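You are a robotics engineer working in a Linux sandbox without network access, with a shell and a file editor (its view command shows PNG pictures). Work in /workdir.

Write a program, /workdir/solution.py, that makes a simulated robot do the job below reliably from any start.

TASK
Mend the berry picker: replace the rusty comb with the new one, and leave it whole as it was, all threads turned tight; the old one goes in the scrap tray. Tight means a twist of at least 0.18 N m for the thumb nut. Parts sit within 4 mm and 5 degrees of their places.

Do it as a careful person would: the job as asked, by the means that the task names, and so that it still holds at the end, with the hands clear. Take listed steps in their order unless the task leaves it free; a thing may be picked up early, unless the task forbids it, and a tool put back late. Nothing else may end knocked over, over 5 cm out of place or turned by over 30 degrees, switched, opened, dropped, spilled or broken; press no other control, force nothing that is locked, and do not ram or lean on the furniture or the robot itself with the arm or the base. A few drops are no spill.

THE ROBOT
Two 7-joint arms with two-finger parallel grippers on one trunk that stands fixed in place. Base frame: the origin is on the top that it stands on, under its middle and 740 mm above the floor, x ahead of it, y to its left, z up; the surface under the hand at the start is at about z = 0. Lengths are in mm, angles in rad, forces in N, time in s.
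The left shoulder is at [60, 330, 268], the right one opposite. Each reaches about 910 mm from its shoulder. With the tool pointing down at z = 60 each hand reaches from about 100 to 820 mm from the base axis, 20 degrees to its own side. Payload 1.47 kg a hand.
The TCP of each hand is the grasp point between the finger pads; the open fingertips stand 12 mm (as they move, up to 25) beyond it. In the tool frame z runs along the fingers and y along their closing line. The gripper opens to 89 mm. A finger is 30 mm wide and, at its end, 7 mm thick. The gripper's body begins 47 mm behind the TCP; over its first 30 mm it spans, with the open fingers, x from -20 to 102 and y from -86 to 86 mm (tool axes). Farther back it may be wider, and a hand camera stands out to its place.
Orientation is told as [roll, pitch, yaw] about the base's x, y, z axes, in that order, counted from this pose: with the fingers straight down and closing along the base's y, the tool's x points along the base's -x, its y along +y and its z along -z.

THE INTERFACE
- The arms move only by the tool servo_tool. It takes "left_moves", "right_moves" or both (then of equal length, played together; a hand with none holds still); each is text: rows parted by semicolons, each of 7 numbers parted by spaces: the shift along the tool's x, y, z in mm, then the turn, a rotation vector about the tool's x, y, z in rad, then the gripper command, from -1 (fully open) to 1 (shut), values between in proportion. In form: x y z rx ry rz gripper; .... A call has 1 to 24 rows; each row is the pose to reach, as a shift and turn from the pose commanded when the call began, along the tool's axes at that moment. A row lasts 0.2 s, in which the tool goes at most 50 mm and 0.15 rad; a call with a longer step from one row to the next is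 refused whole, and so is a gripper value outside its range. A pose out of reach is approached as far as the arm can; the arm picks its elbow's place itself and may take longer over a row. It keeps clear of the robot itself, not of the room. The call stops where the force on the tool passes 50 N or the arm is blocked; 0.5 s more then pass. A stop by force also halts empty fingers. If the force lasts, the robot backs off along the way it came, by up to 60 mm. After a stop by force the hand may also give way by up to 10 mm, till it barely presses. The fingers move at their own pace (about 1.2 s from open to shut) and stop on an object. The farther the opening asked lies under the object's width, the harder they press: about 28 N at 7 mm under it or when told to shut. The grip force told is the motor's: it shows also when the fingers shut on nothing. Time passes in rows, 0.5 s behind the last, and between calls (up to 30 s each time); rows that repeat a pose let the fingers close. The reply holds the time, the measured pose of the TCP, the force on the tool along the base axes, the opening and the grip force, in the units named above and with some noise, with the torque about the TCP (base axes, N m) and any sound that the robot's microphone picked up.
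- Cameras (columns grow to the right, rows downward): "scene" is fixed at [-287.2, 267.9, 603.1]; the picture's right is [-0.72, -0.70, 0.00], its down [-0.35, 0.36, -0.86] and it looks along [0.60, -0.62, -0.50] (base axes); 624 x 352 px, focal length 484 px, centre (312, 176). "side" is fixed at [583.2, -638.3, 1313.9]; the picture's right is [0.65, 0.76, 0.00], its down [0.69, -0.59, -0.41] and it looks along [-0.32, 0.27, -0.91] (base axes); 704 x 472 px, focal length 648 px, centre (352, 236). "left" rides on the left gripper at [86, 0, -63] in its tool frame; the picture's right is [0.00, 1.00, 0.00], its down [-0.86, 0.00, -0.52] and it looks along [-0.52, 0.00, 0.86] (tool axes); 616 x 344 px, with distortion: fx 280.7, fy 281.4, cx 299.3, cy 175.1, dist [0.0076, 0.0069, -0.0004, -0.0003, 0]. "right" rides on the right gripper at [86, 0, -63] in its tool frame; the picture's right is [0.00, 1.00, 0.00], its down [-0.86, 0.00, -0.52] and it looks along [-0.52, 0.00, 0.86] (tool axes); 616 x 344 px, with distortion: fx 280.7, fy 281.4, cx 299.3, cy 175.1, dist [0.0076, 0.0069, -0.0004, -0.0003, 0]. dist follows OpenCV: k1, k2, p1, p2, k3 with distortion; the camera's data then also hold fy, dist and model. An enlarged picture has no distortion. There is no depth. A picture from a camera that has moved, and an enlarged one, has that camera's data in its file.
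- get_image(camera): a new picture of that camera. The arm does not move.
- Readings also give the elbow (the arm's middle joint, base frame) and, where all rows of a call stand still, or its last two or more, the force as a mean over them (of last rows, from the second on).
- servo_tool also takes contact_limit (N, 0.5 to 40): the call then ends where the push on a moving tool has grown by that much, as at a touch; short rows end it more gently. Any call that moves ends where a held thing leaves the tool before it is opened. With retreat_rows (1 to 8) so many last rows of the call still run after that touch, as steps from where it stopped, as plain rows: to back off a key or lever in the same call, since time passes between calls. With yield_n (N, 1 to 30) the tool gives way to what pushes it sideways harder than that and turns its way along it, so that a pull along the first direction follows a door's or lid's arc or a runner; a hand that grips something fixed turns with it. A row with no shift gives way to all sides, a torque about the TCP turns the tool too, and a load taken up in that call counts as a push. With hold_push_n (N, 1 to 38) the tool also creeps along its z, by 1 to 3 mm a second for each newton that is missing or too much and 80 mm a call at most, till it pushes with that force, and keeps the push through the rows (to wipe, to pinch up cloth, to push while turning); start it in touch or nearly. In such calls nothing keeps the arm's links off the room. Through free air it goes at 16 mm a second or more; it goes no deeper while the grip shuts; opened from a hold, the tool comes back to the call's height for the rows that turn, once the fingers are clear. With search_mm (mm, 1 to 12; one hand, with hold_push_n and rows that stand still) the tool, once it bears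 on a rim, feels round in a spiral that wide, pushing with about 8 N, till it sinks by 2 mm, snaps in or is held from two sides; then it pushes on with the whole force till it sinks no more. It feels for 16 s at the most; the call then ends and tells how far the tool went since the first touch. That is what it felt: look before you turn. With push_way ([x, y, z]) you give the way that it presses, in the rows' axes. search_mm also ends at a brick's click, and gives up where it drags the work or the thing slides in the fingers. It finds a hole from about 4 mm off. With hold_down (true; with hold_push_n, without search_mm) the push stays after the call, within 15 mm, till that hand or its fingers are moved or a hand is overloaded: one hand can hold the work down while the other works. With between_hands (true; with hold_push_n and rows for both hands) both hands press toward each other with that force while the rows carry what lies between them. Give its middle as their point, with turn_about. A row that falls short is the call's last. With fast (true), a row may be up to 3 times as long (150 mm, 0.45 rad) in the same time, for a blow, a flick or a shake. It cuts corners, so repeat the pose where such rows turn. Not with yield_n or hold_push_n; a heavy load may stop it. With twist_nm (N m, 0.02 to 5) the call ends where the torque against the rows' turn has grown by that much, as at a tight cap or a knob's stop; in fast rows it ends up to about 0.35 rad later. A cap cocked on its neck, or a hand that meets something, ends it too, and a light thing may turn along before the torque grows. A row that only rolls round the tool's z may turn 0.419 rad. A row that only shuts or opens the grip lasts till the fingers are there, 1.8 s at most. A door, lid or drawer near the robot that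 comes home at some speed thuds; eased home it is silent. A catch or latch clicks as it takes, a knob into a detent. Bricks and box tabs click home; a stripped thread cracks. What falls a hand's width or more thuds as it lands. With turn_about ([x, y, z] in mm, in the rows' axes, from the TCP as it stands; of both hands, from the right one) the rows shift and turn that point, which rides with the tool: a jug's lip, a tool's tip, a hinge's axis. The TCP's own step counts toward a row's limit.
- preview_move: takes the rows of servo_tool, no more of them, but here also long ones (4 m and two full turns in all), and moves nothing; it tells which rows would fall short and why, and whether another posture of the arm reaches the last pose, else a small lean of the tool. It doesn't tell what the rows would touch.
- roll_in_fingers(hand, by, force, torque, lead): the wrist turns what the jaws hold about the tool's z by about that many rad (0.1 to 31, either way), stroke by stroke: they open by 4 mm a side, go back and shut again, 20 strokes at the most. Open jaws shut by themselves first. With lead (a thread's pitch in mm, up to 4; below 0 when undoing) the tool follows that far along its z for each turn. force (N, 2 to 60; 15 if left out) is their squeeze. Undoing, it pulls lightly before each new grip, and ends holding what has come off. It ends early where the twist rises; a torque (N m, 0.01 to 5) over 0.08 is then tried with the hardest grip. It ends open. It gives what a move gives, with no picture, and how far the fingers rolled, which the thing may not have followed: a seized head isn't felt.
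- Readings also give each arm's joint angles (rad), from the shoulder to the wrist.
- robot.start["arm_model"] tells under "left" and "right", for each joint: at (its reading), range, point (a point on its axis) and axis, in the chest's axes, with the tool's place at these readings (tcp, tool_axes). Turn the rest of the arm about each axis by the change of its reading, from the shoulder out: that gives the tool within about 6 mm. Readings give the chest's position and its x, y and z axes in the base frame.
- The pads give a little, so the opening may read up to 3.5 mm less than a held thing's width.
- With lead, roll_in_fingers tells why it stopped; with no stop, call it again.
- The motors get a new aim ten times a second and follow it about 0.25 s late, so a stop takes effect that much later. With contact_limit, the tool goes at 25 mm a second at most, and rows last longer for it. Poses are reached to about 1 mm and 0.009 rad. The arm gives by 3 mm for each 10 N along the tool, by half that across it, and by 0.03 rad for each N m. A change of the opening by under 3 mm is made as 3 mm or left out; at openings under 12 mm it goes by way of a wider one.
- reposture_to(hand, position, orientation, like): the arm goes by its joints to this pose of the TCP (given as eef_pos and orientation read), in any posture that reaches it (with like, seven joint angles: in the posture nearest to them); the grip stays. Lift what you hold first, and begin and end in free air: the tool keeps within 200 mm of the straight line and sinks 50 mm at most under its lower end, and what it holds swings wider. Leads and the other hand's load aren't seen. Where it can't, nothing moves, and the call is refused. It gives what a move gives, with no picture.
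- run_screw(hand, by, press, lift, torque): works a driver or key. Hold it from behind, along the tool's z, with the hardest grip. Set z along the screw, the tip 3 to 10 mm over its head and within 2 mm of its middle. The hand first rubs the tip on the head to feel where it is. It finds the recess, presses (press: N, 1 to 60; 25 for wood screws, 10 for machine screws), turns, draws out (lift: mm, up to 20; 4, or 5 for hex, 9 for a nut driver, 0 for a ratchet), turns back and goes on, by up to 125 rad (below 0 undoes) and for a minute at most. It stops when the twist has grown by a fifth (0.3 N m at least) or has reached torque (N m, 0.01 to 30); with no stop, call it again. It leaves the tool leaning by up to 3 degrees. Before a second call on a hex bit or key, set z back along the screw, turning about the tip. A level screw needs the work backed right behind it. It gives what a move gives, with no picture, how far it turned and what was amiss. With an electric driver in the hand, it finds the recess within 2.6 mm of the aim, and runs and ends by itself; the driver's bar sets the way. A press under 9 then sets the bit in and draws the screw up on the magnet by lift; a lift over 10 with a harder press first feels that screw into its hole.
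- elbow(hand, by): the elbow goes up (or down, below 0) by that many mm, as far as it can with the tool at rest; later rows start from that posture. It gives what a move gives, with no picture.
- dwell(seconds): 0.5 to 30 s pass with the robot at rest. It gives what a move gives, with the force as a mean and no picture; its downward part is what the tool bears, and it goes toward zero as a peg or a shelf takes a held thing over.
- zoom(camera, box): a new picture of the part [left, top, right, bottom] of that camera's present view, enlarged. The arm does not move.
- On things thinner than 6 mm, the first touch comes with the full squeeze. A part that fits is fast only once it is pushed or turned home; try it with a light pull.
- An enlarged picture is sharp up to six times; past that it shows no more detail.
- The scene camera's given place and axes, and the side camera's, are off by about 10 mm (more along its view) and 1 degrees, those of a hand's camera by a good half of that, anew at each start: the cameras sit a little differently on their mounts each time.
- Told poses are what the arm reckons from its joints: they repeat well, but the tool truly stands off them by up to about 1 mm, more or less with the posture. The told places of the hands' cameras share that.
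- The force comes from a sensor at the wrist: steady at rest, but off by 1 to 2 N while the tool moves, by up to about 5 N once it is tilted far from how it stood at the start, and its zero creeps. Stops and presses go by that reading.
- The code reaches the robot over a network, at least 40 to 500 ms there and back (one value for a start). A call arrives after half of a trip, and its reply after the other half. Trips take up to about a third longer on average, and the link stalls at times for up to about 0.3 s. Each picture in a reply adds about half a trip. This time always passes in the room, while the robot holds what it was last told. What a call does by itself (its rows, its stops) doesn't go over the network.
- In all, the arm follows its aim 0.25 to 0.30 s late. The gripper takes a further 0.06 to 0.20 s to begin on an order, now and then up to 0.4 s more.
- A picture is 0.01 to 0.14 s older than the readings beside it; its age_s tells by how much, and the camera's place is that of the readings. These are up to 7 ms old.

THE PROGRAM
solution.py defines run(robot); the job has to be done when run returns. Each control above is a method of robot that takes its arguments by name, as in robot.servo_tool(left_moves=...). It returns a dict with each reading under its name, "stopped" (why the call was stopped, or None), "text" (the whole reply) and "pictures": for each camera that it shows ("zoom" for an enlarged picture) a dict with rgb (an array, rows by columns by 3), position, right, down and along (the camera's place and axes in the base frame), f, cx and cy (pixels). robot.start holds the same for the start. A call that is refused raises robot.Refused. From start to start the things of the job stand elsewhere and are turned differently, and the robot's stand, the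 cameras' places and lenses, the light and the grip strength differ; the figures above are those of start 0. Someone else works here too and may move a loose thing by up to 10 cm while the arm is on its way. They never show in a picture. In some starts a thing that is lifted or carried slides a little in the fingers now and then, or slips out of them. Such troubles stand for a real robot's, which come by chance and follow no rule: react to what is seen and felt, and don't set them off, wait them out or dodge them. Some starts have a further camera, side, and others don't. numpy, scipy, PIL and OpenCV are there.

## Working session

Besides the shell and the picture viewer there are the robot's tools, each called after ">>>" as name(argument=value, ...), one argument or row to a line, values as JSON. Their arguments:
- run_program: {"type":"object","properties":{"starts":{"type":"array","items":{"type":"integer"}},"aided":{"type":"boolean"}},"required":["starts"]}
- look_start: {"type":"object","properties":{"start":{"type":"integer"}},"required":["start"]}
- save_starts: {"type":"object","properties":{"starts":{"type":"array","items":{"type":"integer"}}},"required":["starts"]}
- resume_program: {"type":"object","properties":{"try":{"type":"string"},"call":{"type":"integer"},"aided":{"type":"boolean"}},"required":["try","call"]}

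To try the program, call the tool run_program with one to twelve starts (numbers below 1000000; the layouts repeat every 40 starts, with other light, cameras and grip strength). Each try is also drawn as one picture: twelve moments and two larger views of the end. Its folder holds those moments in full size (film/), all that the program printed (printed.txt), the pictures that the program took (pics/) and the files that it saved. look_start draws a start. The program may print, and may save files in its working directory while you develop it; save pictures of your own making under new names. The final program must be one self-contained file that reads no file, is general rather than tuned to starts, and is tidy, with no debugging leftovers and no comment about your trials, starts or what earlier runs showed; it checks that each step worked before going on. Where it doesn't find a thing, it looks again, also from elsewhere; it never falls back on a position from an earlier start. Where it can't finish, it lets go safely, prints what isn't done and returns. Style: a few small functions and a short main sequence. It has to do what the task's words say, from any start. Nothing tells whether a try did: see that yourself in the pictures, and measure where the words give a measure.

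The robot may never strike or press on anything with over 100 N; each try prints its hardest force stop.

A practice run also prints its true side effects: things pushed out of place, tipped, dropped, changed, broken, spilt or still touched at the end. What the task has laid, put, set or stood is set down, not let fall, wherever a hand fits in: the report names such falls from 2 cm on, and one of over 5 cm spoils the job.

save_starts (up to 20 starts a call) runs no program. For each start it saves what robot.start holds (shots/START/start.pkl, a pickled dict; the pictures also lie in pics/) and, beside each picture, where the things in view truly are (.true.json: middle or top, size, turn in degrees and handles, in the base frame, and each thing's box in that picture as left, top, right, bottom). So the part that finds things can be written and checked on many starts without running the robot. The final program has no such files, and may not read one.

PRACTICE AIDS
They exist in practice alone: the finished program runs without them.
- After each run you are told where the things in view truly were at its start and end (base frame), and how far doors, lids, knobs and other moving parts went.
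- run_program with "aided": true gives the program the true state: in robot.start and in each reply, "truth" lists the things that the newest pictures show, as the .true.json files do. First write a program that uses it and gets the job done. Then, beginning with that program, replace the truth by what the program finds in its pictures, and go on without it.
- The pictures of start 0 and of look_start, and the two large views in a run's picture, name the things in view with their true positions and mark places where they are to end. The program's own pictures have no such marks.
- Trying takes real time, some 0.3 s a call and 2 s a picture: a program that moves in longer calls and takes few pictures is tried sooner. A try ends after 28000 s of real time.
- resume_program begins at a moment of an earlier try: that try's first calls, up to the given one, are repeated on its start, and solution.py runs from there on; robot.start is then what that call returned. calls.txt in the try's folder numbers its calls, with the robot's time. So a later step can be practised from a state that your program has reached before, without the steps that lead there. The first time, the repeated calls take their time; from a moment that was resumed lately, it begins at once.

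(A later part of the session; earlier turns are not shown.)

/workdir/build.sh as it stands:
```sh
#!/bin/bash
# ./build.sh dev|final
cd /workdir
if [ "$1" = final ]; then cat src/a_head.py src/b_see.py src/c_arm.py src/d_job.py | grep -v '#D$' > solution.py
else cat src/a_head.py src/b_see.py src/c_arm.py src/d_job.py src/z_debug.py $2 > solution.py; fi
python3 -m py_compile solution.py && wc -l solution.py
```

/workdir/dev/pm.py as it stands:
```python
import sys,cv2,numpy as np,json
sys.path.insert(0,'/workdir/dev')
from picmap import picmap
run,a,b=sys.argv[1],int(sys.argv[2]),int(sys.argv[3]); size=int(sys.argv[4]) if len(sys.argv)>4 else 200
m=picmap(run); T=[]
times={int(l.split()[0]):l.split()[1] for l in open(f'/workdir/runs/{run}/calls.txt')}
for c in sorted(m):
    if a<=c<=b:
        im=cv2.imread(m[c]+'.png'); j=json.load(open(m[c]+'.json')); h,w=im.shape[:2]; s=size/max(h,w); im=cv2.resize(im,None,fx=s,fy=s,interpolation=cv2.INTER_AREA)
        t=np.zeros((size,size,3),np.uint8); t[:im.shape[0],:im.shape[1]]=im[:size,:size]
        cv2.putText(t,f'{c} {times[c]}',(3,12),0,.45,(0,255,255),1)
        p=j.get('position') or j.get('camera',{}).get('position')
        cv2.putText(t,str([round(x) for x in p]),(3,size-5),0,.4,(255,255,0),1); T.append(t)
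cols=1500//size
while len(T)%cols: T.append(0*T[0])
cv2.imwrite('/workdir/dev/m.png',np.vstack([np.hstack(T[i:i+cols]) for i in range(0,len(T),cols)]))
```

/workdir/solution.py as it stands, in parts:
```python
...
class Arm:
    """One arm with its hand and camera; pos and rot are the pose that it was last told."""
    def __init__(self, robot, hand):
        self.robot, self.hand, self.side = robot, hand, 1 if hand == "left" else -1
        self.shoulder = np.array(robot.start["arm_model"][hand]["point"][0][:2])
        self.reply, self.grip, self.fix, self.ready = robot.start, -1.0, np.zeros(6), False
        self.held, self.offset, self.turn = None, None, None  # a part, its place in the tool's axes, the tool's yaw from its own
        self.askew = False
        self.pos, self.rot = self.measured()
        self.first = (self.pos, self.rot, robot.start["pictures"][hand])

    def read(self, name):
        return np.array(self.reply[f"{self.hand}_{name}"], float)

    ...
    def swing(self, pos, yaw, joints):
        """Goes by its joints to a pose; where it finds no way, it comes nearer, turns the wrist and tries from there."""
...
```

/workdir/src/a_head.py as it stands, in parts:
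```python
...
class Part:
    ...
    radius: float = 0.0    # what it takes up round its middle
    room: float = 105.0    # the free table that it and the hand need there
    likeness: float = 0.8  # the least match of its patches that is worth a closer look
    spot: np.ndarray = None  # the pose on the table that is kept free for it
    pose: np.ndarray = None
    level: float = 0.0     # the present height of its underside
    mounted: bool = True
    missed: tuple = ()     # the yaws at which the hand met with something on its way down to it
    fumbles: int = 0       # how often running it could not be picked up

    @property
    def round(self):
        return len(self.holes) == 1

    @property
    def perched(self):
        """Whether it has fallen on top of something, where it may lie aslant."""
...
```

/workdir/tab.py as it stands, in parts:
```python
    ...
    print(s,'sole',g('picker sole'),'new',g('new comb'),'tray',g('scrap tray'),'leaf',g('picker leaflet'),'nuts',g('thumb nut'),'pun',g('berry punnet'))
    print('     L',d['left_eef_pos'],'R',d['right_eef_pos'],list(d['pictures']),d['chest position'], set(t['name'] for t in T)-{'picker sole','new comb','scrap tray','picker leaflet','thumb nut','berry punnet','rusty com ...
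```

>>> resume_program(
  try="047_start250",
  call=284,
)

```text
start 250: the program ran to its end; ended at 822 s after 85 calls; force stops 0; side effects: bp comb is still touched; picture: runs/051_start250/film.png
truly, at the start (base frame, mm): new comb middle [179.0, 95.0, 7.0], turned -2.0 degrees; picker hood middle [265.0, 250.0, 51.0], turned -90.0 degrees; picker handle middle [267.0, 250.0, 106.0], turned -90.0 degrees; thumb nut middle [220.0, 296.0, 92.0], turned -90.0 degrees; thumb nut middle [220.0, 204.0, 92.0], turned -90.0 degrees; rusty comb middle [178.0, 250.0, 19.0], turned -90.0 degrees; scrap tray top [269.0, -143.0, 4.0], turned -90.0 degrees; berry punnet middle [620.0, 550.0, 35.0], turned -90.0 degrees; picker leaflet middle [553.0, 68.0, 133.0], turned -81.0 degrees; picker sole middle [265.0, 250.0, 49.0], turned -90.0 degrees; scrap tray middle [269.0, -143.0, 11.0], turned -90.0 degrees
truly, at the end (base frame, mm): new comb middle [179.0, 95.0, 127.0], turned -2.0 degrees; picker hood middle [340.0, 59.0, 39.0], turned -111.0 degrees; picker handle middle [433.0, -270.0, 32.0], turned -155.0 degrees; thumb nut middle [370.0, -379.0, 9.0], turned -90.0 degrees; thumb nut middle [330.0, -333.0, 9.0], turned -73.0 degrees; rusty comb middle [275.0, -143.0, 11.0], turned 90.0 degrees; scrap tray top [269.0, -143.0, 4.0], turned -90.0 degrees; picker sole middle [265.0, 250.0, 49.0], turned 90.0 degrees; scrap tray middle [269.0, -143.0, 11.0], turned -90.0 degrees; picker leaflet middle [553.0, 68.0, 133.0], turned -81.0 degrees
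lifted True False
scrapped
new comb held True False 0
step done
```

```bash
cd /workdir && ./build.sh final; grep -v "preview\|^  File\|^    " runs/051*/log.txt | cut -c1-230
```

```text
1305 solution.py
   3  672.4 [ 60. 330.] [315.  837.2 419.8] [328.9 249.2 289.6]
   7  677.8   lookout rusty comb [(0.91, [243.0, 156.0, 2.62], 0.0), (0.9, [249.0, 153.0, 2.62], 25.0), (0.83, [255.0, 153.0, 2.62], 50.0), (0.81, [249.0, 147.0, 5.63], 0.0)]
  19  704.7   tilted rusty comb [(0.822, [240.78, 156.88, 30.78, 0.06, 0.65, 2.73]), (0.822, [240.8, 156.89, 30.81, 0.06, 0.65, 2.73]), (0.784, [241.49, 156.52, 33.01, 0.02, -0.39, 2.68]), (0.822, [240.79, 156.9, 30.81, 0.06, 0.65
  29  704.7   way aslant 0.7 0 1.5707963267948966 [-2.   -0.03  0.45]
  32  717.8   exact [ 0.14 -0.02  0.  ] [-0.    0.   -0.01]
  34  720.2   exact [ 0.04 -0.22  0.  ] [0.01 0.   0.  ]
  36  728.1   feel 68.8 True [225.3, 165.5, 68.8] [0.45, -0.028, -2.002] F[-0.9, 0.3, -0.6] T[-0.05, -0.16, 0.0] w45.1 g0.0 
  37  731.8   stop right [234.0, 161.2, 49.1] [0.452, -0.028, -2.002] F[-1.8, 0.1, 0.3] T[-0.07, -0.22, 0.0] w45.1 g0.0 stopped in row 14 (right hand): the force on the tool changed by as much as was asked; the commanded pose now 
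  38  733.1   aslant 3.087883606413404 [233.6, 160.5, 49.3] [0.45, -0.028, -2.002] F[-1.2, 0.8, -0.3] T[-0.08, -0.19, 0.01] w45.1 g0.0 
  39  734.9   grasp rusty comb [234.4, 160.9, 50.3] [0.452, -0.028, -2.002] F[-0.8, 0.3, 2.8] T[-0.09, -0.14, 0.01] w32.8 g28.3 
  41  744.2   feel 199.1 True [233.5, 161.2, 199.2] [0.45, -0.028, -2.002] F[-0.7, 0.4, -2.1] T[-0.05, -0.08, 0.0] w32.8 g27.7 
  47  749.9   holes rusty comb 0.58 [[0.71, 0.21], [0.51, 0.51]] [[-0.38, 0.25], [-1.88, -2.5]] 95.12
  47  749.9   in hand rusty comb [[0.89, -0.47, -2.25], [0.87, -0.69, -2.25]] [233.5, 161.5, 199.6] [0.004, 0.0, -1.998] F[0.0, 0.1, -2.1] T[0.0, 0.02, -0.01] w32.8 g27.9 
  53  757.2   holes rusty comb 0.62 [[0.78, 0.21], [0.49, 0.25]] [[-0.25, 0.25], [0.0, -0.12]] 92.37
  53  757.2   in hand rusty comb [[0.34, -0.25, -0.25], [0.31, -0.0, -0.25]] [232.7, -144.1, 151.3] [0.0, -0.002, -1.571] F[0.1, 0.4, -2.0] T[-0.07, 0.05, 0.0] w32.8 g27.5 
  55  765.7   feel 45.5 True [232.8, -144.7, 45.4] [0.0, -0.004, -1.571] F[0.2, 0.0, -1.6] T[0.0, 0.05, -0.01] w32.8 g28.5 
  56  768.7   stop right [232.9, -144.5, 37.5] [0.0, -0.002, -1.571] F[-0.3, 0.0, 0.5] T[-0.05, 0.02, -0.01] w32.8 g27.8 stopped in row 9 (right hand): the force on the tool changed by as much as was asked; the commanded pose now 
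  57  770.1   feel 29.5 False [232.8, -144.5, 37.5] [0.0, -0.002, -1.571] F[-0.3, 0.5, -0.1] T[-0.06, 0.02, -0.03] w32.8 g28.2 
  63  780.4   lookout tray [(0.96, [273.0, -144.0, 0.0])]
  64  780.4   way new comb 1.57 0
  66  792.8   feel 190.0 True [178.4, 137.1, 188.9] [0.005, 0.003, 3.107] F[-0.2, 0.6, 0.0] T[-0.09, -0.05, -0.01] w52.0 g0.0 
  69  794.2   holes new comb 0.72 [[0.75, 0.35], [0.7, 0.32]] [[1.38, -1.12], [1.62, -0.75]] 91.76
  69  794.2   rise new comb 0.0 -0.0
  71  801.7   feel 81.0 True [179.2, 135.8, 80.3] [0.002, 0.002, 3.107] F[0.0, 0.1, -0.5] T[-0.01, 0.0, 0.01] w52.0 g0.1 
  74  803.2   holes new comb 0.71 [[0.72, 0.25], [0.7, 0.19]] [[0.12, -0.12], [0.5, 0.0]] 91.63
  74  803.2   rise new comb 0.0 -0.0
  78  809.5   exact [0.09 0.   0.7 ] [-0. -0.  0.]
  79  813.8   feel 31.0 True [180.0, 135.8, 30.2] [0.002, -0.007, 3.107] F[0.3, -1.7, 0.0] T[-0.02, 0.03, 0.0] w46.7 g0.0 
  80  815.7   grasp new comb [179.6, 136.1, 30.7] [0.0, -0.007, 3.107] F[0.1, -0.2, -0.2] T[-0.03, 0.01, 0.01] w32.0 g28.3 
  85  820.4   holes new comb 0.56 [[0.47, 0.47], [0.68, 0.18]] [[-0.25, 0.0], [-0.75, -0.12]] 92.5
  85  820.4   in hand new comb [[-0.15, 0.0, -0.25], [-0.29, 0.14, -0.25]] [179.9, 135.8, 150.3] [0.0, -0.007, 3.107] F[0.2, 0.2, -2.0] T[0.0, 0.01, 0.0] w32.0 g27.7 
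  85  820.4 == end
```

```bash
cd /workdir && sed -i 's/# how often running it could not be picked up/# how many times in a row it could not be picked up/' src/a_head.py && ./build.sh final && awk 'length>130' solution.py; grep -nE "#D|[^.]log\(|keep\(|brief\(|open\(|pickle|truth" solution.py; diff final_047.py solution.py | grep -c '^[<>]'; timeout 60 python3 - <<'EOF'
import numpy as np, builtins, symtable, solution as S
def undefined(t):
    for s in t.get_symbols():
        if s.is_global() and s.is_referenced() and not hasattr(S, s.get_name()) and not hasattr(builtins, s.get_name()): print("undefined", s.get_name(), t.get_name())
    for c in t.get_children(): undefined(c)
undefined(symtable.symtable(open('solution.py').read(), 'solution.py', 'exec'))
class R:
    class Refused(Exception): pass
    def __init__(s, n):
        s.n = n; s.start = {"arm_model": {"left": {"point": [[60, 330, 0]]}}, "left_eef_pos": [350, 600, 420], "left_orientation": [0, 0, .3], "pictures": {"left": None}, "stopped": None}; s.r = dict(s.start)
    def reposture_to(s, hand, position, orientation, like):
        s.n -= 1
        if s.n >= 0: raise s.Refused("no way")
        s.r.update(left_eef_pos=position, left_orientation=orientation); return s.r
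    def servo_tool(s, left_moves):
        row = np.array(left_moves.split(";")[-1].split(), float); rot = S.Rotation.from_euler("xyz", s.r["left_orientation"]) * S.DOWN
        s.r.update(left_eef_pos=s.r["left_eef_pos"] + rot.apply(row[:3]), left_orientation=(rot * S.Rotation.from_rotvec(row[3:6]) * S.DOWN).as_euler("xyz")); return s.r
for n in (0, 2, 9):
    a = S.Arm(R(n), "left")
    try: a.swing([315, 837, 420], -1.07, [0] * 7); print(n, "ok", a.pos.round())
    except S.Trouble as e: print(n, e, a.pos.round())
EOF
for s in 249 245 254; do echo $s $(grep -c get_image runs/047_start$s/calls.txt); done; python3 dev/pm.py 047_start249 200 776 150
```

```text
1305 solution.py
133
0 ok [315. 837. 420.]
2 ok [315. 837. 420.]
9 the left arm finds no way to change its posture [323. 780. 420.]
249 21
245 7
254 8
```

View /workdir/dev/m.png

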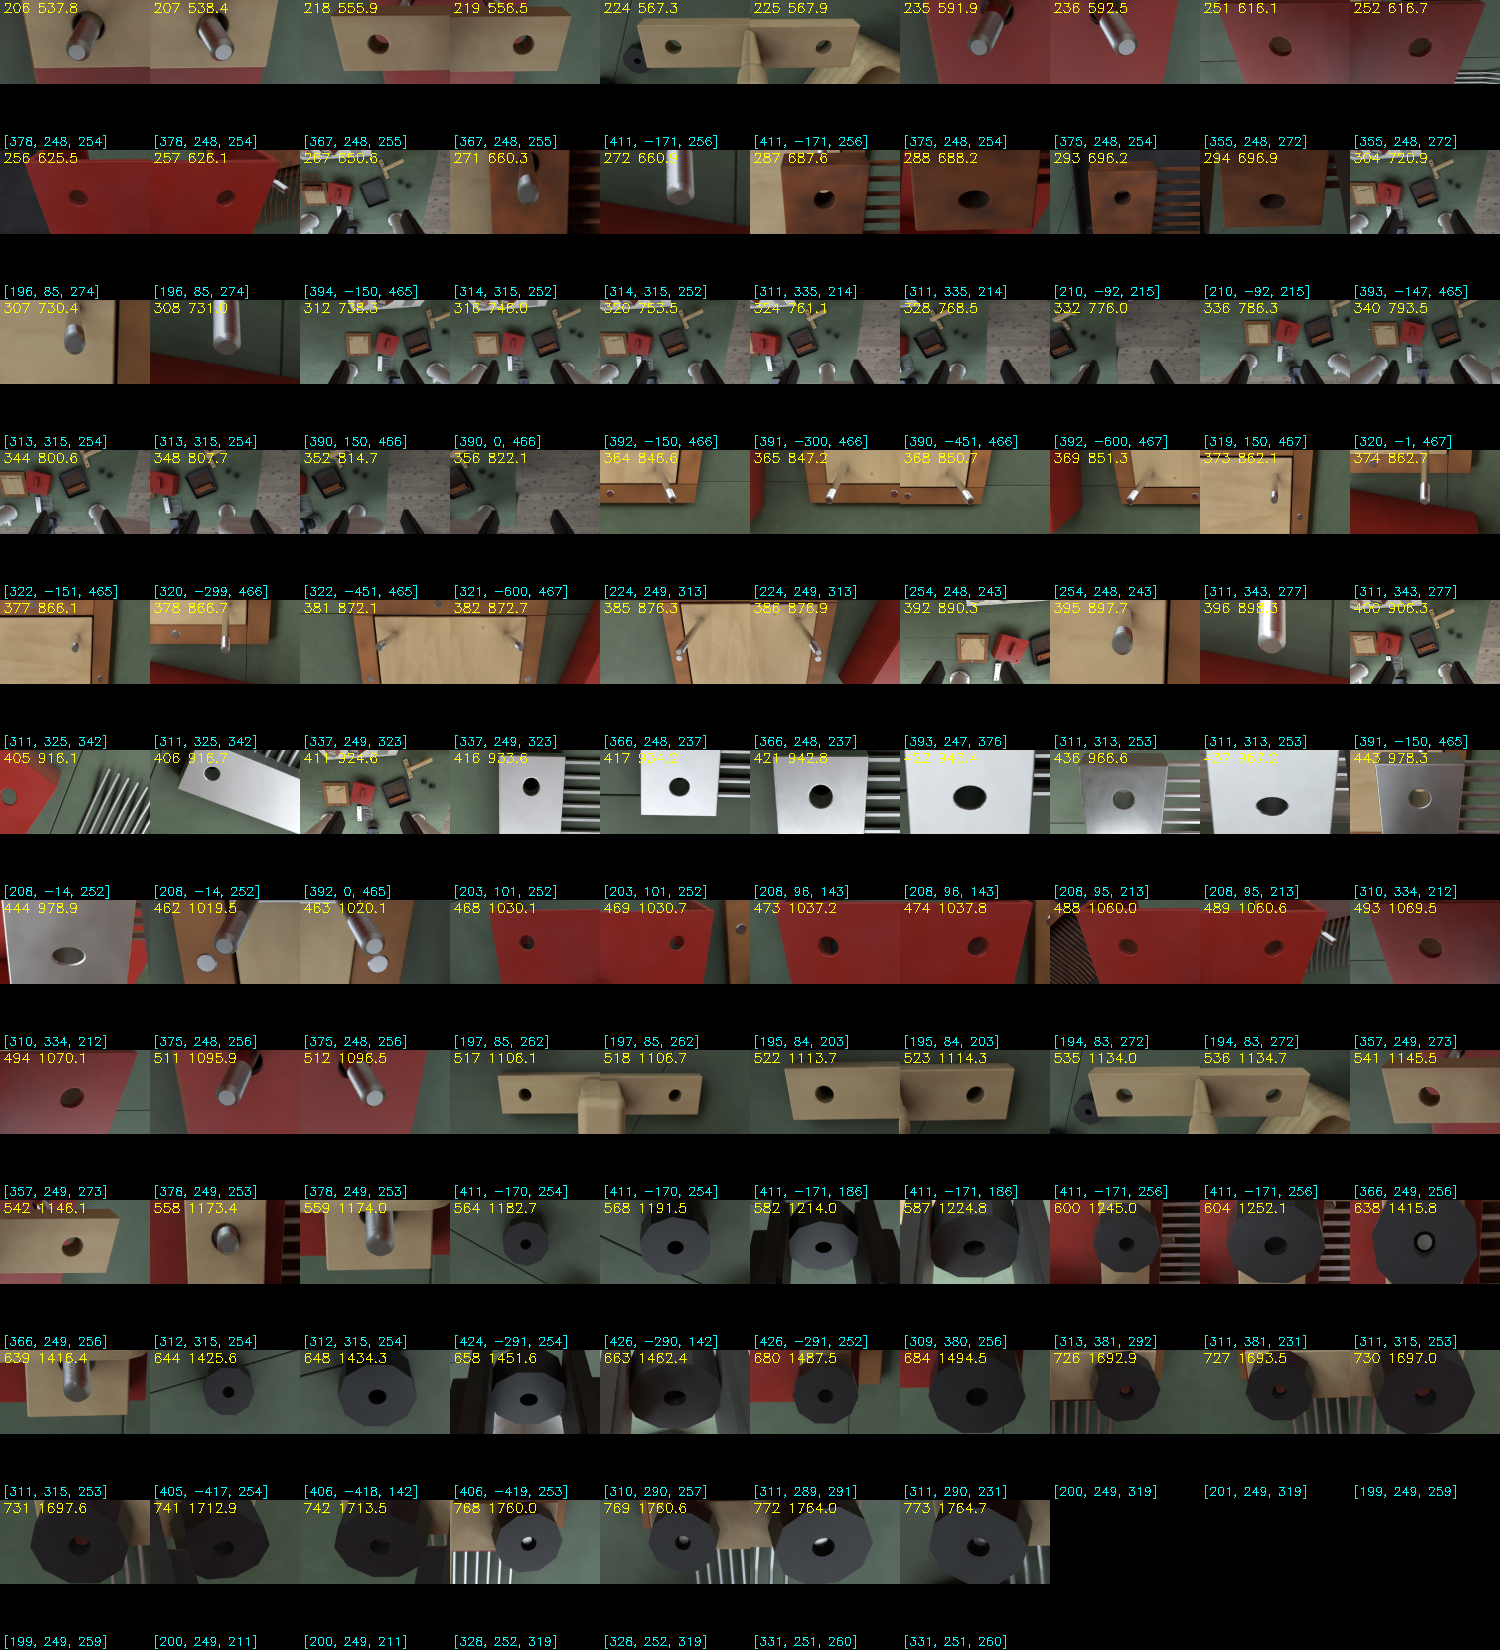

